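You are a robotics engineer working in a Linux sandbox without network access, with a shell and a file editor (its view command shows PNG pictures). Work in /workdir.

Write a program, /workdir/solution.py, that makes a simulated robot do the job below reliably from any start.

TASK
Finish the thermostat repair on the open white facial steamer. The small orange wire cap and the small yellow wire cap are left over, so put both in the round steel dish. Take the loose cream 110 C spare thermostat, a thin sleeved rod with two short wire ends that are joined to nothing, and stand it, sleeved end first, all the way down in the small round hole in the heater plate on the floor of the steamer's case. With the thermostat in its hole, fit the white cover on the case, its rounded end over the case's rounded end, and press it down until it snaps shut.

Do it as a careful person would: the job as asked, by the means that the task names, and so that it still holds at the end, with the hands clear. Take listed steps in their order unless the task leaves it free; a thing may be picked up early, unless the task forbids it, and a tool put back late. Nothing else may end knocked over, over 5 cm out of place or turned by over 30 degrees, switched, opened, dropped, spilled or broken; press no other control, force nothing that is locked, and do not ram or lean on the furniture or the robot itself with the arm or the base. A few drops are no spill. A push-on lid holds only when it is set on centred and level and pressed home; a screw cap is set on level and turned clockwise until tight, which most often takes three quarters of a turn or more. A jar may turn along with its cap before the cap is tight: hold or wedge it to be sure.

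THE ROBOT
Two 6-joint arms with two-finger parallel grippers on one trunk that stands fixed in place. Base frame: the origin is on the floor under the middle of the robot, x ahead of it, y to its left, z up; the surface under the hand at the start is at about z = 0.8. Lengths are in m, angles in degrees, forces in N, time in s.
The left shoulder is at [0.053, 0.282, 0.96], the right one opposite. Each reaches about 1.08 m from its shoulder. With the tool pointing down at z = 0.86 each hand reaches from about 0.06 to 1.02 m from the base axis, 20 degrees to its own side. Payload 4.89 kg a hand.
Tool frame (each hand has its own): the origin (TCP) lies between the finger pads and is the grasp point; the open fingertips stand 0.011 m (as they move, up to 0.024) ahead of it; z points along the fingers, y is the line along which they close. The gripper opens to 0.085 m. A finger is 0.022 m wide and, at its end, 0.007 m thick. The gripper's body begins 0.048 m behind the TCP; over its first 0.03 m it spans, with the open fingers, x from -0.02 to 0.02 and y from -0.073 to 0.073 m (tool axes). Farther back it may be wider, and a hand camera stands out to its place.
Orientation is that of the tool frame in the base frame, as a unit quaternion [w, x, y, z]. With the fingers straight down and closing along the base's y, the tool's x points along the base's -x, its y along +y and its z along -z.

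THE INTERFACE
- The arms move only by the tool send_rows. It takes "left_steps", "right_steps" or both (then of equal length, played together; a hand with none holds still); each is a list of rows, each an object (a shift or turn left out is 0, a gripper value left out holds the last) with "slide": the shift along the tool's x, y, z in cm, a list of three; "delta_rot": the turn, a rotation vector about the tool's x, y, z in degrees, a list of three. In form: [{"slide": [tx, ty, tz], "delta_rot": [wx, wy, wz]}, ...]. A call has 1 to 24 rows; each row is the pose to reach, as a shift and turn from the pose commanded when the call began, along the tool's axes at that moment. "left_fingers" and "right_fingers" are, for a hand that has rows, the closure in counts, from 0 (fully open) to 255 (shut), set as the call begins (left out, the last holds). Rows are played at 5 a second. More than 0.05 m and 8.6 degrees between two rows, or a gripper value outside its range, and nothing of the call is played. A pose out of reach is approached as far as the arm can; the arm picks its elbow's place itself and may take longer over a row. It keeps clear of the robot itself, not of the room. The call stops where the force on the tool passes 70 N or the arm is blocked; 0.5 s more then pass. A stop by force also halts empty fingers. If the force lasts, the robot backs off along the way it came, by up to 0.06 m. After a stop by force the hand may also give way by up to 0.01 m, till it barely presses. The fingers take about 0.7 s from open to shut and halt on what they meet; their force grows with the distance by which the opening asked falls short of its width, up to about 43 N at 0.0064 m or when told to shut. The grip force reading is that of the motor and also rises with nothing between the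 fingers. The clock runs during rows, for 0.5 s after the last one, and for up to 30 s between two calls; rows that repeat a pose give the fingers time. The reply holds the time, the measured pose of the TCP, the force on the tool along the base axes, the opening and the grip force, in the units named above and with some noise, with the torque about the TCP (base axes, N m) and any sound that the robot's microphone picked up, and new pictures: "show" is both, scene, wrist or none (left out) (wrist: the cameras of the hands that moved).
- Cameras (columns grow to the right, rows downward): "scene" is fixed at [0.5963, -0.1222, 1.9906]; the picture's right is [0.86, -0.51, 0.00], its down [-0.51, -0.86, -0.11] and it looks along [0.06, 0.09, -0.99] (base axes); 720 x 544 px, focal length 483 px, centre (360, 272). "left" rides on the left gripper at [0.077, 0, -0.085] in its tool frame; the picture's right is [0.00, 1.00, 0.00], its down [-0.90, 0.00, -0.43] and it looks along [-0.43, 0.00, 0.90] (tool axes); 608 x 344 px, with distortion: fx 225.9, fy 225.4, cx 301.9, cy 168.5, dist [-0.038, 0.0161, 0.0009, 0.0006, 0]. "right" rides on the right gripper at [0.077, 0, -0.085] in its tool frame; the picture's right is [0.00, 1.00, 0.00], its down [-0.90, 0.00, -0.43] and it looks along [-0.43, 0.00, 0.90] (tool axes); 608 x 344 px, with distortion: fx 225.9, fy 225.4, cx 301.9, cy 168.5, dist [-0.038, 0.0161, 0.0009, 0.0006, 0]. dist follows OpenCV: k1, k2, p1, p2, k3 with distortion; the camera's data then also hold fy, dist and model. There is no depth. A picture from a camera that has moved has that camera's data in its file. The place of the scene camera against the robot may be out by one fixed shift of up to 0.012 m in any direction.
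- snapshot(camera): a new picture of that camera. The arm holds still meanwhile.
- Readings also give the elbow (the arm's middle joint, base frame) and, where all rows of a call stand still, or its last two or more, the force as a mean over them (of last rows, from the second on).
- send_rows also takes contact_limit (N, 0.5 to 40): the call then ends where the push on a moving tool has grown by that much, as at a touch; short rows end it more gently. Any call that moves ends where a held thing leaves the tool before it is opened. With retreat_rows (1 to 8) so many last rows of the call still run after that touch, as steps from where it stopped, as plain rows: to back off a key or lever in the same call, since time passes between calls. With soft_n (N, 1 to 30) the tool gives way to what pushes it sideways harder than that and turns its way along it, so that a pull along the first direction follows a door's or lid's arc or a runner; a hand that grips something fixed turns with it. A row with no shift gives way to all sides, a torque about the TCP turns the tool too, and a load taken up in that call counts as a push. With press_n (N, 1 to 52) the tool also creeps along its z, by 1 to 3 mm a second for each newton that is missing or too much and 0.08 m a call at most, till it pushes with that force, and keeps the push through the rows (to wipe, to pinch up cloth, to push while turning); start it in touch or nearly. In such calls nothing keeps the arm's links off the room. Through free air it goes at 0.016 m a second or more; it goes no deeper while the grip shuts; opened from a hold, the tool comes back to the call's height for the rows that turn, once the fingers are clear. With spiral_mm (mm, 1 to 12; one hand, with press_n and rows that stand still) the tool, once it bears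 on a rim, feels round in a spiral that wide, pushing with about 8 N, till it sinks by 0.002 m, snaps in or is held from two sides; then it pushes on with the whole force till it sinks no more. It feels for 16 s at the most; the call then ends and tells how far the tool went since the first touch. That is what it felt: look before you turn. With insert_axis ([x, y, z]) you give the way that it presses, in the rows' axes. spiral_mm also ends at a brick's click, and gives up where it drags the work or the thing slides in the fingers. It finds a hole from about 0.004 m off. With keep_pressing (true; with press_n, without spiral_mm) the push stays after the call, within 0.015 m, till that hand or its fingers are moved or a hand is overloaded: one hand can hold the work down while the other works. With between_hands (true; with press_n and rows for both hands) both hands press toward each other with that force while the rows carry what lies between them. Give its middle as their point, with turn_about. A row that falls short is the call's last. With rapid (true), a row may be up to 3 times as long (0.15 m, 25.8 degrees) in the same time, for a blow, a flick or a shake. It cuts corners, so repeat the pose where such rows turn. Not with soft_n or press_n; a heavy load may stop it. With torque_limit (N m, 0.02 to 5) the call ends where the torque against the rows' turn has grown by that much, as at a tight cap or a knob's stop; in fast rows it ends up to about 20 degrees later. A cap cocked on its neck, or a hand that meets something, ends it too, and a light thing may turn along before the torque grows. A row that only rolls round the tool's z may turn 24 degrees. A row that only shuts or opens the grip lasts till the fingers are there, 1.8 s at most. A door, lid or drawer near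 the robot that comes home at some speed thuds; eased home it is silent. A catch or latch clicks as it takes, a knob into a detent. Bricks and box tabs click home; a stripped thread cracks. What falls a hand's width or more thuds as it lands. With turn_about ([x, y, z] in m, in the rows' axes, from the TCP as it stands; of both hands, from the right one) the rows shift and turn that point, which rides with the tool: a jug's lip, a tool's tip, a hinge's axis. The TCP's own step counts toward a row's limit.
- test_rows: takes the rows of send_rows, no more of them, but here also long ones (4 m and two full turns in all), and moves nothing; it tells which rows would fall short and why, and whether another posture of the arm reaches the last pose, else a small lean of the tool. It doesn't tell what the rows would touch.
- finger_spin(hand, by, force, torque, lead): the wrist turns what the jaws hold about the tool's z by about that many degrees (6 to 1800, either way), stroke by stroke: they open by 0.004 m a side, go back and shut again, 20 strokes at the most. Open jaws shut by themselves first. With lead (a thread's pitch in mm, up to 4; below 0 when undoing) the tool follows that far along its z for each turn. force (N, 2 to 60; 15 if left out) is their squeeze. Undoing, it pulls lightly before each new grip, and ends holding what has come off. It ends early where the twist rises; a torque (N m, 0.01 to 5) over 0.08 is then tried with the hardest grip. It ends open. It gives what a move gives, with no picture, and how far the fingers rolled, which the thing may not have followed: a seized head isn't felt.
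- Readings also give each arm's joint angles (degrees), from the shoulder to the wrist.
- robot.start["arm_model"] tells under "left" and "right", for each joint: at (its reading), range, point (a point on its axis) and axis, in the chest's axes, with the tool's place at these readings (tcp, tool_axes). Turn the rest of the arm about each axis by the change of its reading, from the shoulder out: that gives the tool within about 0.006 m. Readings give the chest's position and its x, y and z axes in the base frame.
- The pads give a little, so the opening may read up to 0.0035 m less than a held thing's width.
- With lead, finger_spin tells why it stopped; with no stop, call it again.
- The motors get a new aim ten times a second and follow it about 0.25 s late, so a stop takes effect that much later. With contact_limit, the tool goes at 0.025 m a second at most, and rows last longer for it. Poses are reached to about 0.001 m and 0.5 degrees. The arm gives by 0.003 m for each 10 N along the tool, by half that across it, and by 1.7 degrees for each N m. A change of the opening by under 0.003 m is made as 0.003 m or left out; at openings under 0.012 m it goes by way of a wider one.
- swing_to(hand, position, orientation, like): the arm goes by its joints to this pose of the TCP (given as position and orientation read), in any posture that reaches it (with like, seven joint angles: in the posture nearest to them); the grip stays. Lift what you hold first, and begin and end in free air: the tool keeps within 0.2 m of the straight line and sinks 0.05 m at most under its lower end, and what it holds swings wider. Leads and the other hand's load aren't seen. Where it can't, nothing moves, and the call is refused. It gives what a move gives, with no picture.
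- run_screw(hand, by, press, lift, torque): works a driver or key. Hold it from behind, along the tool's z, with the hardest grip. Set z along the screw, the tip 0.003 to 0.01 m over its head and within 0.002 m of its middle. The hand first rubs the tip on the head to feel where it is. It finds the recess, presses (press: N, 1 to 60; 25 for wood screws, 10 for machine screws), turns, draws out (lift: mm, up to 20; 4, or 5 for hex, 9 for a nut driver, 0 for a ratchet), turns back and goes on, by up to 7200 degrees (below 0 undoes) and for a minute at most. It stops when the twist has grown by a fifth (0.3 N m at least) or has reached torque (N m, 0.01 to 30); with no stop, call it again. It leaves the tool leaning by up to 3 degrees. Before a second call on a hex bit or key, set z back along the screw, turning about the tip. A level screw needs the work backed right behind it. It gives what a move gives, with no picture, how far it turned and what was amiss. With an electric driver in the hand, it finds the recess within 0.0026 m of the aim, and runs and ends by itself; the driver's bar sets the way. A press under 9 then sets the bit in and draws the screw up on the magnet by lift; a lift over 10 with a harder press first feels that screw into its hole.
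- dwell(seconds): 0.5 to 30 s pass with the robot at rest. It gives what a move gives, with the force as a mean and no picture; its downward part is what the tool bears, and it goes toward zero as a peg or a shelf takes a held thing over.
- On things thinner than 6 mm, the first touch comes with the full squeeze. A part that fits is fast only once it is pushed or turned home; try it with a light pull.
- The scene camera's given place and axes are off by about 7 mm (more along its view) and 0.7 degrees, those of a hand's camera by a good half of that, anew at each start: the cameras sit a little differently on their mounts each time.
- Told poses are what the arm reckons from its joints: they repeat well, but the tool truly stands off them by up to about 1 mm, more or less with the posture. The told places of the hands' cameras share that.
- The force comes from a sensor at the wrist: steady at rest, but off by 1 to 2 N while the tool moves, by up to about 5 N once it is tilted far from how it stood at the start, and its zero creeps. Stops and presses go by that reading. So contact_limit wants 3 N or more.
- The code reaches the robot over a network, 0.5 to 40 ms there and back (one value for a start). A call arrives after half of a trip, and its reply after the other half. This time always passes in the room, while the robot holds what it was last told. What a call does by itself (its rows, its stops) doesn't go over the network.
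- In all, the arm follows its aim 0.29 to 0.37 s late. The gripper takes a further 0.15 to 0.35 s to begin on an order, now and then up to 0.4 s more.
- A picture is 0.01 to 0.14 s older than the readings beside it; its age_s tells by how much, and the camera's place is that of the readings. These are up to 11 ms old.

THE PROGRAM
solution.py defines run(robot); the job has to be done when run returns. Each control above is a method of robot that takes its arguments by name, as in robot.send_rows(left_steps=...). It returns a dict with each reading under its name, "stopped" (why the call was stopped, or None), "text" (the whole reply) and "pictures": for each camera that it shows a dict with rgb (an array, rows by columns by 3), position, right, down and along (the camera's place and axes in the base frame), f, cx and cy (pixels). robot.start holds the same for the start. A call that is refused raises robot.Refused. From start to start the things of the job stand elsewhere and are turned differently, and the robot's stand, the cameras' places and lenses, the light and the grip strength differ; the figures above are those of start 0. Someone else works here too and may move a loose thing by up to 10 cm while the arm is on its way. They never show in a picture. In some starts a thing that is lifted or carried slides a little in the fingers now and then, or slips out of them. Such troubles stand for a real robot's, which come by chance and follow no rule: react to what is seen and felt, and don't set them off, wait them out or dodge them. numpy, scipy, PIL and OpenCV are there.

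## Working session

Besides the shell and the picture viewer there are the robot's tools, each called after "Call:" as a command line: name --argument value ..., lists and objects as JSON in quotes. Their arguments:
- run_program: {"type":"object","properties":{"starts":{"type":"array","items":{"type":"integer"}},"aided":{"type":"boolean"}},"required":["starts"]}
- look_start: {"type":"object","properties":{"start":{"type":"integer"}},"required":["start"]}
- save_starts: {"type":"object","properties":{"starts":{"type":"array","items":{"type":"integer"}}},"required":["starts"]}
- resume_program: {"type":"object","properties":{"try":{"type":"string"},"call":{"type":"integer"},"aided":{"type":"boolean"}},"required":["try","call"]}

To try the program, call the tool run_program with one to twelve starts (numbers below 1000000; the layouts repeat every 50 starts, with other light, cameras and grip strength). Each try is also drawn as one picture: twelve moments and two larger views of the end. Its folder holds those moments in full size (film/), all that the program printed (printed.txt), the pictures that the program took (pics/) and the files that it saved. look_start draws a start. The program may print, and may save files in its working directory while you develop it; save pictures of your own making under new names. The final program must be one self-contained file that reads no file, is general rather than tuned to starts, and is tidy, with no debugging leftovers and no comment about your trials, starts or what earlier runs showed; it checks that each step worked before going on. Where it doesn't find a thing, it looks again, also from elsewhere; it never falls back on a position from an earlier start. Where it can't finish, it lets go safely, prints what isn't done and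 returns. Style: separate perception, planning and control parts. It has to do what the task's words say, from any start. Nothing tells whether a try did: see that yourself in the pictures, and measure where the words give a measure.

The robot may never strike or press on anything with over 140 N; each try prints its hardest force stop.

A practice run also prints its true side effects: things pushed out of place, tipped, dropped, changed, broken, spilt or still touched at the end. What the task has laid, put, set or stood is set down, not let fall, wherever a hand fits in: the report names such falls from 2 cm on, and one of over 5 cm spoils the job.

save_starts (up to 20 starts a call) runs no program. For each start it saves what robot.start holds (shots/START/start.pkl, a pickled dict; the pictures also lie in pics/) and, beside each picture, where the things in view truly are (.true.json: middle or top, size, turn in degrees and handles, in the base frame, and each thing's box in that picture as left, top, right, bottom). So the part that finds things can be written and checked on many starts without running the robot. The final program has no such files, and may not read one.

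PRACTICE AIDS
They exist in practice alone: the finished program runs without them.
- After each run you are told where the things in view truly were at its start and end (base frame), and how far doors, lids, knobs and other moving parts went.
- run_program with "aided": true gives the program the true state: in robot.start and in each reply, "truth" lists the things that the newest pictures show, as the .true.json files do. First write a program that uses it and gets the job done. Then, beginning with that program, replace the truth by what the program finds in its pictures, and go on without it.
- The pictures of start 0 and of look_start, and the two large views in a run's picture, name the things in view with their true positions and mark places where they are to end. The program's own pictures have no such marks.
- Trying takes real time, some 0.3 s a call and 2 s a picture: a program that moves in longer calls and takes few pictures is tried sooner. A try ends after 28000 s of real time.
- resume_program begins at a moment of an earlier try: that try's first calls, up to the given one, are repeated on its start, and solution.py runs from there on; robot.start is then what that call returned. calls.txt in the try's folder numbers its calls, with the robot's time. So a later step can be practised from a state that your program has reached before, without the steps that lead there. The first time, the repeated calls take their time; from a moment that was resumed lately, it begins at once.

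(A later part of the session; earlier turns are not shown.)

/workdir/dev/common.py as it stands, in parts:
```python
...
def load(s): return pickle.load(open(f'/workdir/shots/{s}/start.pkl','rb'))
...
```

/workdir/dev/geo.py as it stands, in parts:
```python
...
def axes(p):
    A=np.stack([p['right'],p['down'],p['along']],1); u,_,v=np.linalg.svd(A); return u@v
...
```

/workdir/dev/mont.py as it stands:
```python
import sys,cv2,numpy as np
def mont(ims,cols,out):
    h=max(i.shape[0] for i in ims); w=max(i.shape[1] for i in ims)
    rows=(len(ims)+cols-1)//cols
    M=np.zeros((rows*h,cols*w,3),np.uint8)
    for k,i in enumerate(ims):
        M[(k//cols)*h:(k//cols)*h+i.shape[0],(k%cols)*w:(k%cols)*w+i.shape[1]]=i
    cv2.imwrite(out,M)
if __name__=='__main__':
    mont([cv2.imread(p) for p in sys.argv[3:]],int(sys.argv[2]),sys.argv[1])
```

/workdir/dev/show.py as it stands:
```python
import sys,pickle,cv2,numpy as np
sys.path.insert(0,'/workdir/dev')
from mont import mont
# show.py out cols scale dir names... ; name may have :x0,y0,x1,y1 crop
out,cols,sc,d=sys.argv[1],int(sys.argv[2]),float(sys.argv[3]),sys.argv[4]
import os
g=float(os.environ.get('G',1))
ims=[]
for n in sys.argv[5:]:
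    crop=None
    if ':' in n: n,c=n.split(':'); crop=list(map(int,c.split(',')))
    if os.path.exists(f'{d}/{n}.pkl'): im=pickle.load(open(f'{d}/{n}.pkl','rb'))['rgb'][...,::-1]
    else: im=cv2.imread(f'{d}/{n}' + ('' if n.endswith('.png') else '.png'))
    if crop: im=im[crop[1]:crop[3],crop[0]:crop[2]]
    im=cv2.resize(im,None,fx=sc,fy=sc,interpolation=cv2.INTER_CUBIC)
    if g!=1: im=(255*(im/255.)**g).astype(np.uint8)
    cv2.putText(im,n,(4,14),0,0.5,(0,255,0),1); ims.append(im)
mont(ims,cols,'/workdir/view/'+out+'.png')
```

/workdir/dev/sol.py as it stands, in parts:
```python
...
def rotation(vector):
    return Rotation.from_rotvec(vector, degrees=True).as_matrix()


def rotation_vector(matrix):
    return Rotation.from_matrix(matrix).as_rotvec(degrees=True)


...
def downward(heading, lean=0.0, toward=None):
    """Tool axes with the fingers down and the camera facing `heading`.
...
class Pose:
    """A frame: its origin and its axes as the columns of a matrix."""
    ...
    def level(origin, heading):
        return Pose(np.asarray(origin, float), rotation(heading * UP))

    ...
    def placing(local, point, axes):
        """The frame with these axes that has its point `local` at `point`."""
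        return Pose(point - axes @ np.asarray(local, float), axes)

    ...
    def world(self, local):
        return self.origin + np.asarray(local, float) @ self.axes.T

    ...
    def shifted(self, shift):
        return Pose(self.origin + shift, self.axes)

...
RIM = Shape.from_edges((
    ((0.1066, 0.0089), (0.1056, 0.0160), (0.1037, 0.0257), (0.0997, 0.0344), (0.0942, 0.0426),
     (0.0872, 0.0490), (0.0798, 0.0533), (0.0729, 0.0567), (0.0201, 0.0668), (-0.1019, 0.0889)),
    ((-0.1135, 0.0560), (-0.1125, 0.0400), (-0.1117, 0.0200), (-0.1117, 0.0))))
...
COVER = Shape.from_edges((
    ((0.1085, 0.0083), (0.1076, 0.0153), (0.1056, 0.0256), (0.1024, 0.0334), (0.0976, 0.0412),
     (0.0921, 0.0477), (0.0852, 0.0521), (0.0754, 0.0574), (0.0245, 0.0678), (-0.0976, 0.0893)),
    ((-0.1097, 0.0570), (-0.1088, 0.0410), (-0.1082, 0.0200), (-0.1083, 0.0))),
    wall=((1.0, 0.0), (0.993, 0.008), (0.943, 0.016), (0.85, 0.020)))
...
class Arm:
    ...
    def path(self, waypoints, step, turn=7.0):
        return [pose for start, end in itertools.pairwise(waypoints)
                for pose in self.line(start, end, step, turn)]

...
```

Call:
resume_program --try "032_start4" --call 232 --aided true

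```text
start 4: the program ran to its end; ended at 322 s after 26 calls; force stops 0; side effects: steamer/cap is still touched; picture: runs/033_start4/film.png
truly, at the start (base frame, m): wire cap middle [0.894, 0.416, 0.81], turned 96.0 degrees; steel parts dish middle [0.341, 0.13, 0.821], turned 152.0 degrees; wire cap middle [0.902, 0.377, 0.81], turned 79.0 degrees; spare thermostat middle [0.401, -0.05, 0.804], turned 90.0 degrees; heater hole top [0.673, 0.11, 0.819], turned -90.0 degrees; facial steamer middle [0.645, 0.092, 0.875], turned -90.0 degrees; white switch lead middle [0.605, 0.163, 0.9]; steamer power switch middle [0.542, 0.131, 0.884], turned to -25.0 degrees (shut -25.0, open 25.0); red wire middle [0.646, 0.14, 0.884]; blue wire middle [0.661, 0.164, 0.871]; heat knob middle [0.546, 0.076, 0.889], turned to 35.0 degrees (shut -35.0, open 35.0); heater wire middle [0.663, 0.148, 0.857]; insulating tape middle [0.65, 0.435, 0.814], turned 50.0 degrees; thermostat lead middle [0.599, 0.12, 0.842]; red wire splice middle [0.655, 0.102, 0.882], turned 106.0 degrees; thermostat lead middle [0.614, 0.096, 0.861]
truly, at the end (base frame, m): steel parts dish middle [0.341, 0.13, 0.821], turned 152.0 degrees; heater hole top [0.673, 0.11, 0.819], turned -90.0 degrees; facial steamer middle [0.645, 0.092, 0.875], turned -90.0 degrees; steamer cover middle [0.811, -0.168, 0.816], turned -88.0 degrees; bit screwdriver middle [0.829, 0.07, 0.817], turned 104.0 degrees; soldering station dial middle [0.915, -0.12, 0.839], turned to 0.0 degrees (shut 0.0, open 270.0); soldering station middle [0.975, -0.12, 0.853], turned -90.0 degrees; steam nozzle middle [0.645, -0.15, 0.87], turned to 0.0 degrees (shut 0.0, open 90.0); soldering iron lead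 middle [1.0, -0.384, 0.813]; soldering iron middle [0.975, -0.114, 0.898], turned 0.0 degrees; red wire splice middle [0.656, 0.1, 0.882], turned 106.0 degrees; soldering station cord middle [1.011, 0.068, 0.811]; wired thermostat middle [0.597, 0.066, 0.844], turned 177.0 degrees; thermostat lead middle [0.615, 0.094, 0.861]; brown wire splice middle [0.62, 0.114, 0.842], turned 18.0 degrees; red wire middle [0.647, 0.14, 0.884]
truly, parts that move: steamer power switch turns from -25 (shut) to 25 (open) degrees: -25 at the start, -25 to -25 on the way, -25 at the end; heat knob turns from -35 (shut) to 35 (open) degrees: 35 at the start, 35 to 35 on the way, 35 at the end; soldering station dial turns from 0 (shut) to 270 (open) degrees: 0 at the start, 0 to 0 on the way, 0 at the end; steam nozzle turns from 0 (shut) to 90 (open) degrees: 0 at the start, 0 to 0 on the way, 0 at the end; work lamp switch turns from -25 (shut) to 25 (open) degrees: 25 at the start, 25 to 25 on the way, 25 at the end
st axes: [[1.0, 0.0, 0.0], [0.0, 1.0, 0.0], [0.0, 0.0, 1.0]]
[308 p-1] press [0.8074, -0.0439, 0.826] h-87.96 [0.8165, -0.2973, 0.8254] h92.09 0.2536 [-1.3, 14.4, 1.1] [1.3, -13.9, 0.1] 0.0408 0.0508 ([0.812, -0.169, 0.816], -88.0, 0, [0.8, 0.832]) None
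[310 p-1] lift [0.8068, -0.0439, 0.8344] h-87.94 [0.8162, -0.2972, 0.8351] h92.04 0.2535 [-2.0, 14.8, 0.2] [0.9, -13.9, -0.4] 0.0408 0.0508 ([0.811, -0.168, 0.825], -88.0, 0, [0.808, 0.842]) None
[312 p-1] lift [0.8071, -0.0438, 0.8639] h-87.94 [0.8164, -0.2971, 0.865] h92.04 0.2535 [-1.7, 14.6, -0.2] [0.6, -14.2, -0.4] 0.0408 0.0508 ([0.811, -0.168, 0.855], -88.0, 0, [0.838, 0.872]) None
[313 p-1] lift [0.8072, -0.0435, 0.8948] h-87.98 [0.8163, -0.2967, 0.8952] h92.04 0.2534 [-1.4, 14.1, 0.6] [0.7, -12.8, -0.3] 0.0408 0.0508 ([0.811, -0.168, 0.885], -88.0, 0, [0.869, 0.902]) None
clock: 313.2
left_position: [0.8072, -0.0435, 0.8948]
left_orientation: [0.176, 0.696, -0.672, 0.182]
left_ft_force: [-1.4, 14.1, 0.6]
left_wrist_torque: [0.16, -0.04, -0.07]
left_gripper_width: 0.0408
left_grasp_force: 1.5
left_joint angles: [15.5, 52.9, 0.0, 56.0, 118.3, 62.2, 109.9]
left_elbow: [0.3849, 0.3229, 1.216]
right_position: [0.8163, -0.2967, 0.8952]
right_orientation: [-0.185, 0.671, 0.696, 0.176]
right_ft_force: [0.7, -12.8, -0.3]
right_wrist_torque: [-0.26, 0.01, 0.13]
right_gripper_width: 0.0508
right_grasp_force: 0.4
right_joint angles: [-9.9, 42.9, 0.0, 70.1, 106.2, 61.1, 76.3]
right_elbow: [0.3459, -0.4631, 1.2708]
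left joints allow a turn about the tool's z of: [280.0, -60.0]
right joints allow a turn about the tool's z of: [90.0, -250.0]
chest position: [0.0001, -0.0, 0.9601]
chest axes: [[1.0, 0.0, -0.0001], [0.0, 1.0, 0.0], [0.0001, 0.0, 1.0]]
[317 p-1] dwell [0.8072, -0.0434, 0.8949] h-87.98 [0.8163, -0.2967, 0.8952] h92.04 0.2535 [-1.4, 13.6, 0.6] [0.8, -13.0, -0.6] 0.0408 0.0508 ([0.811, -0.168, 0.885], -88.0, 0, [0.869, 0.902]) None
[318 p-1] lower [0.8075, -0.044, 0.8649] h-87.85 [0.8165, -0.2973, 0.8652] h92.04 0.2535 [-1.2, 15.0, 0.8] [1.0, -14.1, 0.5] 0.0408 0.0508 ([0.812, -0.169, 0.855], -88.0, 0, [0.839, 0.872]) None
[320 p-1] lower [0.8075, -0.044, 0.8351] h-87.85 [0.8168, -0.297, 0.8356] h92.04 0.2532 [-1.7, 14.8, 1.2] [0.7, -14.1, 0.4] 0.0408 0.0508 ([0.812, -0.168, 0.826], -88.0, 0, [0.809, 0.842]) None
[322 p-1] lower [0.8071, -0.0439, 0.8259] h-87.96 [0.8164, -0.297, 0.8255] h92.04 0.2533 [-1.8, 13.0, 2.6] [0.8, -12.9, 0.2] 0.0408 0.0508 ([0.811, -0.168, 0.816], -88.0, 0, [0.8, 0.832]) None
```

```bash
cd /workdir; head -c 2500 runs/033_start4/printed.txt; ls runs/033_start4/pics runs/033_start4/film; G=0.8 python3 dev/show.py a 2 1 runs/033_start4 $(cd runs/033_start4; ls pics/*left.png pics/*right.png | head -4) $(cd runs/033_start4; ls film/* | sed -n 7p)
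```

```text
[304 p-1] start [0.8052, -0.0292, 0.8256] h-87.80 [0.816, -0.3096, 0.825] h92.04 0.2806 [-1.3, -0.1, 1.2] [0.0, 0.4, 0.2] 0.0404 0.0504 ([0.811, -0.174, 0.816], -88.0, 0, [0.8, 0.832]) None
[304 p-1] in [0.8057, -0.0335, 0.8256] h-87.80 [0.8157, -0.3065, 0.825] h92.04 0.2732 [-1.1, 1.1, 0.4] [0.4, 0.1, 0.3] 0.0404 0.0504 ([0.811, -0.174, 0.816], -88.0, 0, [0.8, 0.832]) None
[306 p-1] in [0.8055, -0.0377, 0.8257] h-87.80 [0.8162, -0.3022, 0.8251] h92.02 0.2647 [-1.1, 0.5, 0.9] [-0.2, 0.1, 0.5] 0.0404 0.0504 ([0.811, -0.173, 0.816], -88.0, 0, [0.8, 0.832]) None
[307 p-1] in [0.8061, -0.0413, 0.8259] h-87.80 [0.8157, -0.2992, 0.8252] h92.04 0.2581 [-1.3, 0.9, 0.9] [-0.1, 0.0, 0.1] 0.0404 0.0504 ([0.811, -0.17, 0.816], -88.0, 0, [0.8, 0.832]) None
clock: 308.4
left_position: [0.8074, -0.0439, 0.826]
left_orientation: [0.176, 0.696, -0.672, 0.181]
left_ft_force: [-1.3, 14.4, 1.1]
left_mean force: [-1.42, 12.31, 1.34]
left_wrist_torque: [0.23, 0.01, -0.12]
left_gripper_width: 0.0408
left_grasp_force: 1.1
left_joint angles: [15.5, 57.2, 0.0, 58.5, 125.1, 62.1, 109.9]
left_elbow: [0.402, 0.3182, 1.19]
right_position: [0.8165, -0.2973, 0.8254]
right_orientation: [-0.184, 0.671, 0.696, 0.177]
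right_ft_force: [1.3, -13.9, 0.1]
right_mean force: [0.97, -11.71, -0.11]
right_wrist_torque: [-0.2, 0.06, 0.17]
right_gripper_width: 0.0508
right_grasp_force: 0.1
right_joint angles: [-9.9, 47.4, 0.0, 73.2, 113.8, 61.1, 76.3]
right_elbow: [0.37, -0.467, 1.248]
left joints allow a turn about the tool's z of: [280.0, -60.0]
right joints allow a turn about the tool's z of: [90.0, -250.0]
chest position: [0.0001, -0.0, 0.9601]
chest axes: [[1.0, 0.0, 0.0], [0.0, 1.0, 0.0], [0.0, 0.0, 1.0]]
[308 p-1] press [0.8074, -0.0439, 0.826] h-87.96 [0.8165, -0.2973, 0.8254] h92.09 0.2536 [-1.3, 14.4, 1.1] [1.3, -13.9, 0.1] 0.0408 0.0508 ([0.812, -0.169, 0.816], -88.0, 0, [0.8, 0.832]) None
[310 p-1] lift [0.8068, -0.0439, 0.8344] h-87.94 [0.8162, -0.2972, 0.8351] h92.04 0.2535 [-2.0, 14.8, 0.2] [0.9, -13.9, -0.4] 0.0408 0.0508 ([0.811, -0.168, 0.825], -88.0, 0, [0.808, 0.842]) None
[312 p-1] lift [0.8071, -0.0438, 0.8639] h-87.94 [0.8164, -0.2971, 0.865] h92.04 0.2535 [-1.7, 14.6, -0.2] [0.6, -14.2, -0.4] 0.0408 0.0508 ([0.811, -0.168, 0.855], -88.0, 0, [0.838, 0.872]) None
[313 p-1] lift [0.8072, -0.0435, 0.8948] h-87.98 [0.8163, -0.2967, 0.8952] h92.04 0.2534 [-1.4, 14.1, 0.6] [0.7, -12.8, -0.3] 0.0408 0.0508 ([0.811, -0.168, 0.885], -88.0, 0, [0.869, 0.902]) None
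clock: 313.2
left_positioruns/033_start4/film:
00_272s.png
01_287s.png
02_303s.png
03_303s.png
04_306s.png
05_307s.png
06_310s.png
07_312s.png
08_317s.png
09_318s.png
10_322s.png
11_322s.png

runs/033_start4/pics:
269_scene.json
269_scene.png
270_scene.json
270_scene.png
272_scene.json
272_scene.png
274_scene.json
274_scene.png
276_scene.json
276_scene.png
278_scene.json
278_scene.png
280_scene.json
280_scene.png
282_scene.json
282_scene.png
284_scene.json
284_scene.png
285_left.json
285_left.png
286_right.json
286_right.png
288_scene.json
288_scene.png
290_scene.json
290_scene.png
292_scene.json
292_scene.png
294_scene.json
294_scene.png
```

View /workdir/view/a.png

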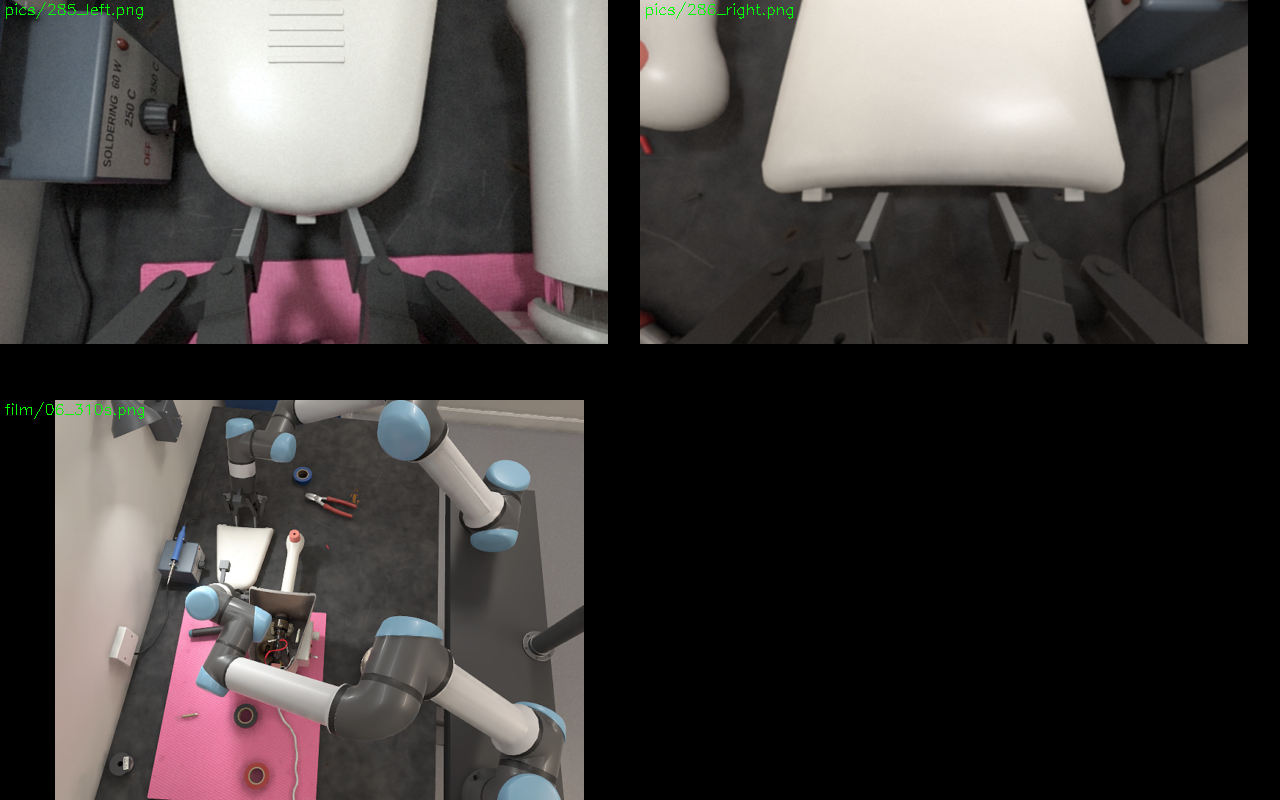

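```bash
cd /workdir && ls dev; python3 - <<'EOF'
import pickle
s=pickle.load(open('shots/48/start.pkl','rb'))
for k,v in s['arm_model'].items(): print(k,v)
print(s['left_joint angles'],s['chest position'])
EOF
cat shots/48/*scene.true.json 2>/dev/null | head -c 300; ls shots/48 shots/48/pics | head
```

```text
cal0.pkl
common.py
d1.py
data.py
e1.py
e2.py
e3.py
e4.py
e5.py
e6.py
e7.py
e8.py
e9.py
geo.py
lib.py
mg.py
mkmg.py
mont.py
shape_fit.py
show.py
sol.py
stub.py
t_dish.py
t_hole.py
t_seat.py
t_small.py
trace.py
x.py
left {'at': [13.89, 4.4, 0.0, 79.76, 84.28, 89.95, 13.86], 'range': [[-170.0, 170.0], [-95.0, 112.0], [0.0, 0.0], [2.0, 164.0], [-66.0, 273.0], [-170.0, 170.0], [-175.0, 175.0]], 'point': [[0.06, 0.42, 0.0], [0.0269, 0.286, 0.0], [0.0269, 0.286, 0.0], [0.09, 0.4054, 0.4237], [0.4686, 0.3117, 0.4636], [0.4381, 0.1884, 0.4636], [0.5353, 0.1643, 0.3638]], 'axis': [[0.0, 0.0, -1.0], [0.2401, 0.9707, 0.0], [0.0, 0.0, 0.0], [0.2401, 0.9707, 0.0], [-0.2401, -0.9707, 0.0], [0.9707, -0.2401, 0.0019], [-0.0017, 0.0012, 1.0]], 'slides': [False, False, False, False, False, False, False], 'tcp': [0.5356, 0.1641, 0.2217], 'tool_axes': [[-1.0, 0.0005, -0.0017], [0.0005, 1.0, -0.0012], [0.0017, -0.0012, -1.0]]}
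right {'at': [-4.77, 4.86, 0.0, 81.2, 86.01, 90.08, -4.86], 'range': [[-170.0, 170.0], [-95.0, 112.0], [0.0, 0.0], [2.0, 164.0], [-66.0, 273.0], [-170.0, 170.0], [-175.0, 175.0]], 'point': [[0.06, -0.42, 0.0], [0.0715, -0.2825, 0.0], [0.0715, -0.2825, 0.0], [0.0965, -0.416, 0.4235], [0.4862, -0.4485, 0.4504], [0.4968, -0.322, 0.4504], [0.5963, -0.3304, 0.3503]], 'axis': [[0.0, 0.0, 1.0], [0.0831, 0.9965, 0.0], [0.0, 0.0, 0.0], [0.0831, 0.9965, 0.0], [-0.0831, -0.9965, 0.0], [-0.9965, 0.0831, 0.0009], [-0.001, -0.0014, -1.0]], 'slides': [False, False, False, False, False, False, False], 'tcp': [0.5962, -0.3306, 0.2083], 'tool_axes': [[-1.0, -0.0017, 0.001], [-0.0017, 1.0, -0.0014], [-0.001, -0.0014, -1.0]]}
[13.9, 4.4, 0.0, 79.8, 84.3, 90.0, 13.9] [0.0, -0.0001, 0.9599]
shots/48:
pics
start.pkl

shots/48/pics:
000_left.json
000_left.png
000_left.true.json
000_right.json
000_right.png
```

```bash
cd /workdir && cat > dev/ik.py <<'EOF'
import pickle,sys
sys.path.insert(0,'/workdir/dev')
from sol import *
np.set_printoptions(linewidth=200,suppress=True,precision=3)
AM=pickle.load(open('/workdir/shots/48/start.pkl','rb'))['arm_model']
def fk(side,q,allp=False):
    m=AM[side]; T=Pose(np.zeros(3),np.eye(3)); pts=[]
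    for a,p,d in zip(np.array(m['axis']),np.array(m['point']),np.array(q)-m['at']):
        pts.append(T.world(p)+[0,0,0.96])
        R=rotation(a*d); T=T@Pose(p-R@p,R)
    P=(T@Pose(np.array(m['tcp']),np.array(m['tool_axes']).T)).shifted([0,0,0.96])
    return (P,np.array(pts)) if allp else P
def ik(side,goal,q0):
    def r(q):
        P=fk(side,np.insert(q,2,0)); return np.r_[(P.origin-goal.origin)*1000,rotation_vector(P.axes@goal.axes.T)*5]
    lo,hi=np.delete(np.array(AM[side]['range']),2,0).T
    s=least_squares(r,np.clip(np.delete(q0,2),lo+.1,hi-.1),bounds=(lo,hi))
    return np.insert(s.x,2,0),np.linalg.norm(s.fun)
EOF
python3 - <<'EOF'
import sys; sys.path.insert(0,'/workdir/dev')
from ik import *
print(ik('left',Pose(np.array([0.8074,-0.0439,0.826]),downward(-88,30)),[15.5, 57.2, 0.0, 58.5, 125.1, 62.1, 109.9]))
print(downward(-88,30), (Pose.level([0,0,0],92)@Pose(np.zeros(3),downward(0,-30))).axes, (Pose.level([0,0,0],92)@Pose(np.zeros(3),downward(180,30))).axes)
EOF
```

```text
(array([ 14.818,  76.956,   0.   ,  14.07 , -66.   , -60.708, 115.792]), np.float64(75.03110979626739))
[[-0.03   0.999  0.017]
 [ 0.865  0.035 -0.5  ]
 [-0.5    0.    -0.866]] [[ 0.03  -0.999  0.017]
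 [-0.865 -0.035 -0.5  ]
 [ 0.5   -0.    -0.866]] [[-0.03   0.999  0.017]
 [ 0.865  0.035 -0.5  ]
 [-0.5    0.    -0.866]]
```

```bash
cd /workdir && python3 - <<'EOF'
import sys; sys.path.insert(0,'/workdir/dev')
from ik import *
q0=[15.5, 57.2, 0.0, 58.5, 125.1, 62.1, 109.9]
print(ik('left',Pose(np.array([0.8074,-0.0439,0.826]),downward(92,-30)),q0))
for case in ([0.645,-0.0066],[0.645,-0.0566],[0.695,-0.0066],[0.695,-0.0566]):
  for lean in (30,35,40):
    for (dx,dy,h) in ((0.165,-0.265,92),(0.175,-0.26,96),(0.185,-0.255,100)):
        nose=Pose.placing([0.011,0,0.022],[0.105,0,0.003],downward(0,-lean))
        out=[]
        for ex,ey,z in ((0,0,0.809),(0,0.0,0.85),(0,0.03,0.85),(0,0.09,0.975)):
            st=Pose.level([case[0]+dx+ex,case[1]+dy+ey,z],h)
            q,e=ik('left',st@nose,q0); out.append(f"{q[3]:5.1f}/{e:4.1f}")
        print(case,lean,(dx,dy,h),*out)
EOF
python3 - <<'EOF'
import json,collections
c=collections.Counter()
for s in range(50):
    for cam in ('scene',):
        t=json.load(open(f'/workdir/shots/{s}/pics/000_{cam}.true.json'))
        t=t if isinstance(t,list) else t.get('things',t)
        for x in t:
            if x['name']=='facial steamer': c[tuple(x['centre'][:2])]+=1
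print(c)
for x in json.load(open('/workdir/shots/0/pics/000_scene.true.json')): print(x)
EOF
```

```text
(array([ 15.347,  57.078,   0.   ,  58.986, 125.842,  61.486, 109.831]), np.float64(1.9362863656363566e-12))
[0.645, -0.0066] 30 (0.165, -0.265, 92)  43.5/ 0.0  42.0/ 0.0  47.7/ 0.0  47.9/ 0.0
[0.645, -0.0066] 30 (0.175, -0.26, 96)  46.3/ 0.0  45.0/ 0.0  50.3/ 0.0  50.6/ 0.0
[0.645, -0.0066] 30 (0.185, -0.255, 100)  48.7/ 0.0  47.4/ 0.0  52.6/ 0.0  53.0/ 0.0
[0.645, -0.0066] 35 (0.165, -0.265, 92)  47.3/ 0.0  46.2/ 0.0  51.3/ 0.0  52.0/ 0.0
[0.645, -0.0066] 35 (0.175, -0.26, 96)  50.2/ 0.0  49.2/ 0.0  54.1/ 0.0  54.9/ 0.0
[0.645, -0.0066] 35 (0.185, -0.255, 100)  52.6/ 0.0  51.7/ 0.0  56.4/ 0.0  57.4/ 0.0
[0.645, -0.0066] 40 (0.165, -0.265, 92)  50.4/ 0.0  49.7/ 0.0  54.4/ 0.0  55.6/ 0.0
[0.645, -0.0066] 40 (0.175, -0.26, 96)  53.3/ 0.0  52.7/ 0.0  57.2/ 0.0  58.6/ 0.0
[0.645, -0.0066] 40 (0.185, -0.255, 100)  55.7/ 0.0  55.2/ 0.0  59.6/ 0.0  61.2/ 0.0
[0.645, -0.0566] 30 (0.165, -0.265, 92)  31.5/ 0.0  29.6/ 0.0  37.6/ 0.0  39.6/ 0.0
[0.645, -0.0566] 30 (0.175, -0.26, 96)  35.2/ 0.0  33.5/ 0.0  40.9/ 0.0  42.9/ 0.0
[0.645, -0.0566] 30 (0.185, -0.255, 100)  38.1/ 0.0  36.7/ 0.0  43.5/ 0.0  45.6/ 0.0
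[0.645, -0.0566] 35 (0.165, -0.265, 92)  36.7/ 0.0  35.4/ 0.0  42.3/ 0.0  44.7/ 0.0
[0.645, -0.0566] 35 (0.175, -0.26, 96)  40.2/ 0.0  39.1/ 0.0  45.5/ 0.0  48.0/ 0.0
[0.645, -0.0566] 35 (0.185, -0.255, 100)  43.1/ 0.0  42.1/ 0.0  48.2/ 0.0  50.7/ 0.0
[0.645, -0.0566] 40 (0.165, -0.265, 92)  40.7/ 0.0  39.9/ 0.0  46.1/ 0.0  49.1/ 0.0
[0.645, -0.0566] 40 (0.175, -0.26, 96)  44.1/ 0.0  43.5/ 0.0  49.3/ 0.0  52.3/ 0.0
[0.645, -0.0566] 40 (0.185, -0.255, 100)  46.9/ 0.0  46.4/ 0.0  51.9/ 0.0  55.1/ 0.0
[0.695, -0.0066] 30 (0.165, -0.265, 92)  21.8/ 0.0  18.8/ 0.0  28.7/ 0.0  29.0/ 0.0
[0.695, -0.0066] 30 (0.175, -0.26, 96)  26.9/ 0.0  24.6/ 0.0  32.8/ 0.0  33.3/ 0.0
[0.695, -0.0066] 30 (0.185, -0.255, 100)  30.7/ 0.0  28.8/ 0.0  36.2/ 0.0  36.8/ 0.0
[0.695, -0.0066] 35 (0.165, -0.265, 92)  28.3/ 0.0  26.5/ 0.0  34.1/ 0.0  35.0/ 0.0
[0.695, -0.0066] 35 (0.175, -0.26, 96)  32.7/ 0.0  31.3/ 0.0  38.1/ 0.0  39.1/ 0.0
[0.695, -0.0066] 35 (0.185, -0.255, 100)  36.3/ 0.0  35.1/ 0.0  41.3/ 0.0  42.6/ 0.0
[0.695, -0.0066] 40 (0.165, -0.265, 92)  32.9/ 0.0  31.8/ 0.0  38.3/ 0.0  39.9/ 0.0
[0.695, -0.0066] 40 (0.175, -0.26, 96)  37.1/ 0.0  36.2/ 0.0  42.2/ 0.0  43.9/ 0.0
[0.695, -0.0066] 40 (0.185, -0.255, 100)  40.5/ 0.0  39.8/ 0.0  45.3/ 0.0  47.3/ 0.0
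[0.695, -0.0566] 30 (0.165, -0.265, 92)   2.0/ 9.2   2.0/11.8   5.2/ 0.0  13.1/ 0.0
[0.695, -0.0566] 30 (0.175, -0.26, 96)   2.0/ 3.3   2.0/ 5.9  16.6/ 0.0  20.8/ 0.0
[0.695, -0.0566] 30 (0.185, -0.255, 100)   9.3/ 0.0   2.0/ 0.5  22.3/ 0.0  25.9/ 0.0
[0.695, -0.0566] 35 (0.165, -0.265, 92)   2.0/ 0.9   2.0/ 3.1  19.5/ 0.0  24.0/ 0.0
[0.695, -0.0566] 35 (0.175, -0.26, 96)  15.2/ 0.0  12.2/ 0.0  25.6/ 0.0  29.5/ 0.0
[0.695, -0.0566] 35 (0.185, -0.255, 100)  21.7/ 0.0  19.8/ 0.0  30.0/ 0.0  33.7/ 0.0
[0.695, -0.0566] 40 (0.165, -0.265, 92)  16.0/ 0.0  14.1/ 0.0  26.3/ 0.0  30.9/ 0.0
[0.695, -0.0566] 40 (0.175, -0.26, 96)  23.3/ 0.0  22.1/ 0.0  31.5/ 0.0  35.8/ 0.0
[0.695, -0.0566] 40 (0.185, -0.255, 100)  28.2/ 0.0  27.4/ 0.0  35.5/ 0.0  39.7/ 0.0
Counter({(0.645, -0.008): 19, (0.645, -0.058): 9, (0.645, -0.007): 9, (0.645, 0.042): 7, (0.695, -0.058): 3, (0.645, 0.092): 1, (0.695, -0.007): 1, (0.645, -0.057): 1})
time_s
things
```

```bash
cd /workdir && python3 - <<'EOF'
import json,collections
for x in json.load(open('/workdir/shots/0/pics/000_scene.true.json'))['things']: print({k:v for k,v in x.items() if k!='box'})
for s in range(50):
    t=json.load(open(f'/workdir/shots/{s}/pics/000_scene.true.json'))['things']
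    c=[x['centre'][:2] for x in t if x['name']=='facial steamer']
    if c[0][0]>0.67 or c[0][1]<-0.03: print(s,c,end='; ')
EOF
```

```text
{'name': 'wire cap', 'centre': [0.894, 0.316, 0.81], 'size': [0.01, 0.01, 0.032], 'yaw': 96.0, 'tilt': 90, 'foot_top_z': [0.805, 0.815]}
{'name': 'steel parts dish', 'centre': [0.394, 0.026, 0.821], 'size': [0.15, 0.146, 0.042], 'yaw': -82.0, 'tilt': 0, 'foot_top_z': [0.8, 0.842]}
{'name': 'wire cap', 'centre': [0.902, 0.277, 0.81], 'size': [0.01, 0.01, 0.032], 'yaw': 79.0, 'tilt': 90, 'foot_top_z': [0.805, 0.815]}
{'name': 'spare thermostat', 'centre': [0.401, -0.15, 0.804], 'size': [0.007, 0.007, 0.062], 'yaw': 90.0, 'tilt': 90, 'foot_top_z': [0.8, 0.807]}
{'name': 'heater hole', 'top': [0.673, 0.01, 0.819], 'size': [0.01, 0.01], 'yaw': -90.0}
{'name': 'facial steamer', 'centre': [0.645, -0.008, 0.875], 'size': [0.224, 0.181, 0.14], 'yaw': -90.0, 'tilt': 0, 'foot_top_z': [0.805, 0.945]}
{'name': 'steam nozzle', 'centre': [0.645, -0.25, 0.87], 'handles': [[0.645, -0.316, 0.903]], 'moves': 'turns', 'axis': [0.0, -1.0, 0.0], 'pivot': [0.645, -0.19, 0.867], 'now': 0.0, 'shut_open': [0.0, 90.0]}
{'name': 'heat knob', 'centre': [0.545, -0.024, 0.889], 'moves': 'turns', 'axis': [1.0, 0.0, 0.0], 'pivot': [0.554, -0.024, 0.889], 'now': 35.0, 'shut_open': [-35.0, 35.0]}
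{'name': 'white lamp lead', 'centre': [0.619, 0.076, 0.881], 'corners': [[0.627, 0.075, 0.895], [0.626, 0.083, 0.86], [0.612, 0.074, 0.885], [0.615, 0.071, 0.893]], 'top_z': 0.897}
{'name': 'steamer power switch', 'centre': [0.542, 0.031, 0.884], 'handles': [[0.538, 0.031, 0.882]], 'moves': 'turns', 'axis': [0.0, 1.0, 0.0], 'pivot': [0.553, 0.031, 0.889], 'now': -25.0, 'shut_open': [-25.0, 25.0]}
{'name': 'insulating tape', 'centre': [0.65, 0.335, 0.814], 'size': [0.062, 0.062, 0.019], 'yaw': 50.0, 'tilt': 0, 'foot_top_z': [0.805, 0.824]}
{'name': 'wired thermostat', 'centre': [0.596, -0.032, 0.844], 'size': [0.007, 0.007, 0.04], 'yaw': 177.0, 'tilt': 90, 'foot_top_z': [0.84, 0.847]}
{'name': 'blue wire', 'centre': [0.661, 0.064, 0.871], 'corners': [[0.673, 0.042, 0.866], [0.644, 0.077, 0.863], [0.642, 0.076, 0.859], [0.673, 0.042, 0.866]], 'top_z': 0.877}
{'name': 'brown wire', 'centre': [0.619, 0.055, 0.851], 'corners': [[0.637, 0.063, 0.86], [0.61, 0.065, 0.85], [0.608, 0.054, 0.842], [0.616, 0.03, 0.842]], 'top_z': 0.863}
{'name': 'red wire', 'centre': [0.646, 0.04, 0.884], 'corners': [[0.668, 0.064, 0.887], [0.642, 0.083, 0.859], [0.619, 0.004, 0.883], [0.64, -0.001, 0.882]], 'top_z': 0.896}
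{'name': 'thermostat lead', 'centre': [0.614, -0.004, 0.861], 'corners': [[0.641, -0.004, 0.882], [0.641, -0.004, 0.882], [0.601, 0.007, 0.845], [0.599, -0.012, 0.844]], 'top_z': 0.883}
3 [[0.645, -0.058]]; 11 [[0.695, -0.058]]; 16 [[0.695, -0.058]]; 19 [[0.645, -0.058]]; 25 [[0.645, -0.058]]; 26 [[0.645, -0.058]]; 28 [[0.645, -0.058]]; 31 [[0.645, -0.058]]; 34 [[0.645, -0.058]]; 37 [[0.695, -0.007]]; 41 [[0.645, -0.058]]; 45 [[0.645, -0.057]]; 48 [[0.695, -0.058]]; 49 [[0.645, -0.058]]; 
```

```bash
cd /workdir && python3 - <<'EOF'
import json,glob,pickle
seen={}
for f in sorted(glob.glob('/workdir/runs/021_start4/p*.pkl')):
    p=pickle.load(open(f,'rb'))
    for x in p['truth'] or []:
        seen.setdefault(x['name'],{k:v for k,v in x.items() if k not in('box','name')})
for k,v in seen.items():
    if any(w in k for w in ('solder','screwd','lamp','cover','nozzle','plier','tape','mat','nipper','cutter')): print(k,v)
print(list(seen))
EOF
cat runs/021_start4/printed.txt | tail -22 | cut -c1-200
```

```text
pliers {'centre': [0.559, -0.418, 0.808], 'size': [0.173, 0.04, 0.016], 'yaw': -15.0, 'tilt': 1, 'foot_top_z': [0.798, 0.817], 'handles': [[0.522, -0.4, 0.807]]}
insulating tape {'centre': [0.65, 0.435, 0.814], 'size': [0.062, 0.062, 0.019], 'yaw': 50.0, 'tilt': 0, 'foot_top_z': [0.805, 0.824]}
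white lamp lead {'centre': [0.619, 0.176, 0.881], 'corners': [[0.627, 0.175, 0.895], [0.626, 0.183, 0.86], [0.612, 0.174, 0.885], [0.615, 0.171, 0.893]], 'top_z': 0.897}
reel of solder {'centre': [0.995, 0.45, 0.813], 'size': [0.054, 0.054, 0.026], 'yaw': -75.0, 'tilt': 0, 'foot_top_z': [0.8, 0.826]}
foam mat {'centre': [0.721, 0.247, 0.802], 'size': [0.52, 0.42, 0.005], 'yaw': -86.0, 'tilt': 0, 'foot_top_z': [0.8, 0.805]}
bit screwdriver {'centre': [0.829, 0.07, 0.817], 'size': [0.025, 0.025, 0.163], 'yaw': 104.0, 'tilt': 90, 'foot_top_z': [0.805, 0.83]}
soldering station cord {'centre': [1.011, 0.068, 0.811], 'corners': [[1.038, 0.17, 0.847], [1.038, 0.17, 0.847], [1.01, -0.066, 0.818], [1.01, -0.066, 0.818]], 'top_z': 0.854}
steam nozzle {'centre': [0.645, -0.15, 0.87], 'handles': [[0.645, -0.216, 0.903]], 'moves': 'turns', 'axis': [0.0, -1.0, 0.0], 'pivot': [0.645, -0.09, 0.867], 'now': 0.0, 'shut_open': [0.0, 90.0]}
steamer cover {'centre': [0.852, -0.328, 0.816], 'size': [0.23, 0.177, 0.032], 'yaw': -82.0, 'tilt': 0, 'foot_top_z': [0.8, 0.832]}
work lamp switch {'centre': [0.975, -0.41, 1.121], 'handles': [[0.97, -0.41, 1.123]], 'moves': 'turns', 'axis': [0.0, 1.0, 0.0], 'pivot': [0.987, -0.41, 1.115], 'now': 25.0, 'shut_open': [-25.0, 25.0]}
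soldering iron lead {'centre': [1.0, -0.384, 0.813], 'corners': [[1.012, -0.574, 0.802], [1.01, -0.174, 0.818], [1.01, -0.174, 0.818], [0.986, -0.57, 0.802]], 'top_z': 0.899}
soldering iron {'centre': [0.975, -0.114, 0.898], 'size': [0.022, 0.022, 0.188], 'yaw': 0.0, 'tilt': 90, 'foot_top_z': [0.887, 0.909]}
soldering station dial {'centre': [0.915, -0.12, 0.839], 'moves': 'turns', 'axis': [1.0, 0.0, 0.0], 'pivot': [0.924, -0.12, 0.839], 'now': 0.0, 'shut_open': [0.0, 270.0]}
soldering station {'centre': [0.975, -0.12, 0.853], 'size': [0.1, 0.1, 0.106], 'yaw': -90.0, 'tilt': 0, 'foot_top_z': [0.8, 0.906]}
['wire cap', 'steel parts dish', 'spare thermostat', 'heater hole', 'facial steamer', 'steamer cord', 'pliers', 'insulating tape', 'blackened fuse', 'white switch lead', 'steamer power switch', 'heat knob', 'red wire', 'thermostat lead', 'blue wire', 'red wire splice', 'brown wire splice', 'wired thermostat', 'arm set screw', 'white lamp lead', 'heater wire', 'rear strap screw', 'front strap screw', 'corner plate screw', 'brown wire', 'reel of solder', 'burnt thermostat', 'glass fuse', 'foam mat', 'bit screwdriver', 'soldering station cord', 'nose plate screw', 'earth wire', 'steam nozzle', 'steamer cover', 'work lamp switch', 'soldering iron lead', 'soldering iron', 'soldering station dial', 'soldering station', 'insulation offcut', 'safety glasses']
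[295 p38]    off right [ 2.8 -1.7 10.7] [0.7836, -0.2132, 1.0599] h97.86 [5.9, 35.2, 0.0, 55.9, 92.2, 90.7, 88.0] [17.9, -8.6, 34.6] 2 (None,) {}
[296 p38]    off right [ 3.  -2.5  9.6] [0.7838, -0.214, 1.0588] h98.43 [5.8, 35.5, 0.0, 55.5, 91.6, 90.4, 87.4] [26.4, -13.5, 51.3] 2 (None,) {}
Trouble: the right hand fell short of its goal.
[299 p38]    ! right stopped in row 2 (right hand): the force on the tool passed its limit at 86 N (the readings are from after the stop); the commanded pose is now the measured one None [0.7836, -0.2
[299 p38]    off right [ 2.3 -0.6  0.8] [0.7836, -0.2121, 1.0583] h98.75 [6.1, 35.8, 0.0, 55.1, 91.5, 91.2, 87.3] [-1.3, 0.5, 0.6] 8 (None,) {}
Trouble: the right hand was stopped: stopped in row 2 (right hand): the force on the tool passed its limit at 86 N (the readings are from after the stop); the commanded pose is now the measured one.
[300 p38]    off right [ 2.4 -0.6 -3.2] [0.7832, -0.2121, 1.0551] h97.86 [5.6, 35.8, 0.0, 55.2, 90.9, 89.4, 87.8] [0.0, 0.3, -1.3] 2 (None,) {}
[302 p38]    ! right stopped in row 5 (right hand): the held thing left the tool; the commanded pose is now the measured one None [0.8166, -0.211, 0.9564] h97.86 0.0000
Trouble: the cover slipped out of the right hand.
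[309 p38]    off right [-1.3  1.3 -0.3] [0.3587, -0.5587, 1.1497] h179.77 [-49.1, -25.8, 0.0, 108.4, 81.9, 89.8, -48.9] [0.5, 0.5, 0.4] 15 (None,) {}
[310 p38] found cover [0.853, -0.3263, 0.809] h98.01
[316 p38]    off right [ 1.7 -1.6  3.3] [0.6783, 0.0919, 1.1533] h179.77 [29.8, 56.9, 0.0, 1.9, 58.7, 89.3, 30.0] [-0.3, 0.1, 0.4] 20 (0.085,) {}
[319 p39] close steamer [0.6615, 0.1063, 0.945] h76.17
[322 p39]    off right [-1.3 -0.9 -5.4] [0.8295, -0.3461, 1.0702] h97.74 [-4.7, 34.3, 0.0, 57.8, 99.3, 89.4, 77.6] [0.0, 0.4, 0.0] 13 (0.085,) {}
[326 p40] close cover None
[333 p41]    off right [-0.3  0.3  1.8] [0.7794, -0.194, 1.0573] h147.84 [7.0, 36.1, 0.0, 54.5, 90.5, 89.4, 39.3] [0.0, 0.1, 0.4] 5 (0.085,) {}
[335 p42] close cover None
[343 p44] close cover None
Trouble: the cover is no longer where it was seen.
[345 p44]    off right [ 1.2 -1.1  0.3] [0.7493, -0.1997, 1.1503] h47.90 [6.8, 32.3, 0.0, 46.9, 78.9, 89.3, 138.9] [0.2, -0.1, 0.0] 6 (None,) {}
[350 p44]    off right [-2.   1.2 -0.9] [0.358, -0.5588, 1.1491] h179.66 [-49.2, -26.0, 0.0, 108.6, 82.0, 89.7, -49.0] [0.0, 0.8, 0.3] 20 (None,) {}
Not done: fit the cover and snap it shut.
```

```bash
cd /workdir && python3 - <<'EOF'
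import sys; sys.path.insert(0,'/workdir/dev')
from ik import *
q0=[15.5, 57.2, 0.0, 58.5, 125.1, 62.1, 109.9]
def clear(st,lean):
    nose=st@Pose.placing([0.011,0,0.022],[0.105,0,0.003],downward(0,-lean))
    case=Pose.level([0,0,0.945],90)
    pts=nose.world([[x,y,z] for x in(-.02,.02) for y in(-.07,.07) for z in np.arange(-.08,-.045,.005)])
    rim=case.world(RIM.points)
    d=np.linalg.norm(pts[:,None,:2]-rim[None,:,:2],axis=2).min()
    c=st.world(COVER.points)
    def box(c,b): return np.linalg.norm(np.maximum(np.maximum(np.array(b[0])-c[:,:2],c[:,:2]-b[1]),0),axis=1).min()
    return d,box(c,((.261,-.225),(.28,-.2))),box(c,((.28,-.263),(.38,-.163))),-0.1007-nose.world([-.011,0,.022])[1]
for case in ([0.695,-0.0566],):
  for lean in (35,40,45):
    for (dx,dy,h) in ((0.172,-0.25,90),(0.175,-0.25,92),(0.18,-0.25,94),(0.184,-0.25,96),(0.175,-0.245,92),(0.18,-0.245,94)):
        nose=Pose.placing([0.011,0,0.022],[0.105,0,0.003],downward(0,-lean))
        out=[]
        for ex,ey,z in ((0,0,0.809),(0,0.0,0.85),(0,0.01,0.92),(0,0.09,0.975)):
            st=Pose.level([case[0]+dx+ex,case[1]+dy+ey,z],h)
            q,e=ik('left',st@nose,q0); out.append(f"{q[3]:5.1f}/{e:4.1f}")
        print(case,lean,(dx,dy,h),*out,np.array(clear(Pose.level([dx,dy,0.809],h),lean))*1000)
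EOF
```

```text
[0.695, -0.0566] 35 (0.172, -0.25, 90)   2.0/ 5.4   2.0/ 7.6   2.0/11.0  17.6/ 0.0 [13.46  20.999 33.143 26.279]
[0.695, -0.0566] 35 (0.175, -0.25, 92)   2.0/ 1.5   2.0/ 3.7   2.0/ 7.1  22.2/ 0.0 [11.17  18.297 29.003 26.354]
[0.695, -0.0566] 35 (0.18, -0.25, 94)   6.1/ 0.0   2.0/ 1.3   2.0/ 4.6  24.7/ 0.0 [10.766 13.724 22.887 26.578]
[0.695, -0.0566] 35 (0.184, -0.25, 96)  12.4/ 0.0   8.3/ 0.0   2.0/ 1.6  27.4/ 0.0 [ 9.75   9.896 17.734 26.953]
[0.695, -0.0566] 35 (0.175, -0.245, 92)   5.1/ 0.0   2.0/ 1.7   2.0/ 5.1  23.6/ 0.0 [11.351 17.27  28.008 21.354]
[0.695, -0.0566] 35 (0.18, -0.245, 94)  11.0/ 0.0   5.8/ 0.0   2.0/ 2.7  26.0/ 0.0 [11.136 12.496 21.663 21.578]
[0.695, -0.0566] 40 (0.172, -0.25, 90)   7.5/ 0.0   2.0/ 0.3   2.0/ 2.8  25.7/ 0.0 [13.477 20.999 33.143 27.447]
[0.695, -0.0566] 40 (0.175, -0.25, 92)  15.1/ 0.0  12.9/ 0.0   8.3/ 0.0  29.4/ 0.0 [11.214 18.297 29.003 27.521]
[0.695, -0.0566] 40 (0.18, -0.25, 94)  18.2/ 0.0  16.6/ 0.0  13.6/ 0.0  31.6/ 0.0 [10.828 13.724 22.887 27.744]
[0.695, -0.0566] 40 (0.184, -0.25, 96)  21.4/ 0.0  20.1/ 0.0  17.9/ 0.0  34.0/ 0.0 [ 9.329  9.896 17.734 28.115]
[0.695, -0.0566] 40 (0.175, -0.245, 92)  17.6/ 0.0  15.7/ 0.0  12.1/ 0.0  30.4/ 0.0 [11.348 17.27  28.008 22.521]
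[0.695, -0.0566] 40 (0.18, -0.245, 94)  20.4/ 0.0  18.9/ 0.0  16.2/ 0.0  32.6/ 0.0 [11.118 12.496 21.663 22.744]
[0.695, -0.0566] 45 (0.172, -0.25, 90)  16.8/ 0.0  15.8/ 0.0  13.9/ 0.0  31.5/ 0.0 [13.466 20.999 33.143 28.744]
[0.695, -0.0566] 45 (0.175, -0.25, 92)  21.4/ 0.0  20.8/ 0.0  19.6/ 0.0  34.7/ 0.0 [11.167 18.297 29.003 28.817]
[0.695, -0.0566] 45 (0.18, -0.25, 94)  23.9/ 0.0  23.4/ 0.0  22.6/ 0.0  36.8/ 0.0 [10.779 13.724 22.887 29.037]
[0.695, -0.0566] 45 (0.184, -0.25, 96)  26.6/ 0.0  26.2/ 0.0  25.6/ 0.0  39.0/ 0.0 [ 9.294  9.896 17.734 29.404]
[0.695, -0.0566] 45 (0.175, -0.245, 92)  23.3/ 0.0  22.6/ 0.0  21.5/ 0.0  35.6/ 0.0 [11.447 17.27  28.008 23.817]
[0.695, -0.0566] 45 (0.18, -0.245, 94)  25.6/ 0.0  25.1/ 0.0  24.3/ 0.0  37.7/ 0.0 [11.221 12.496 21.663 24.037]
```

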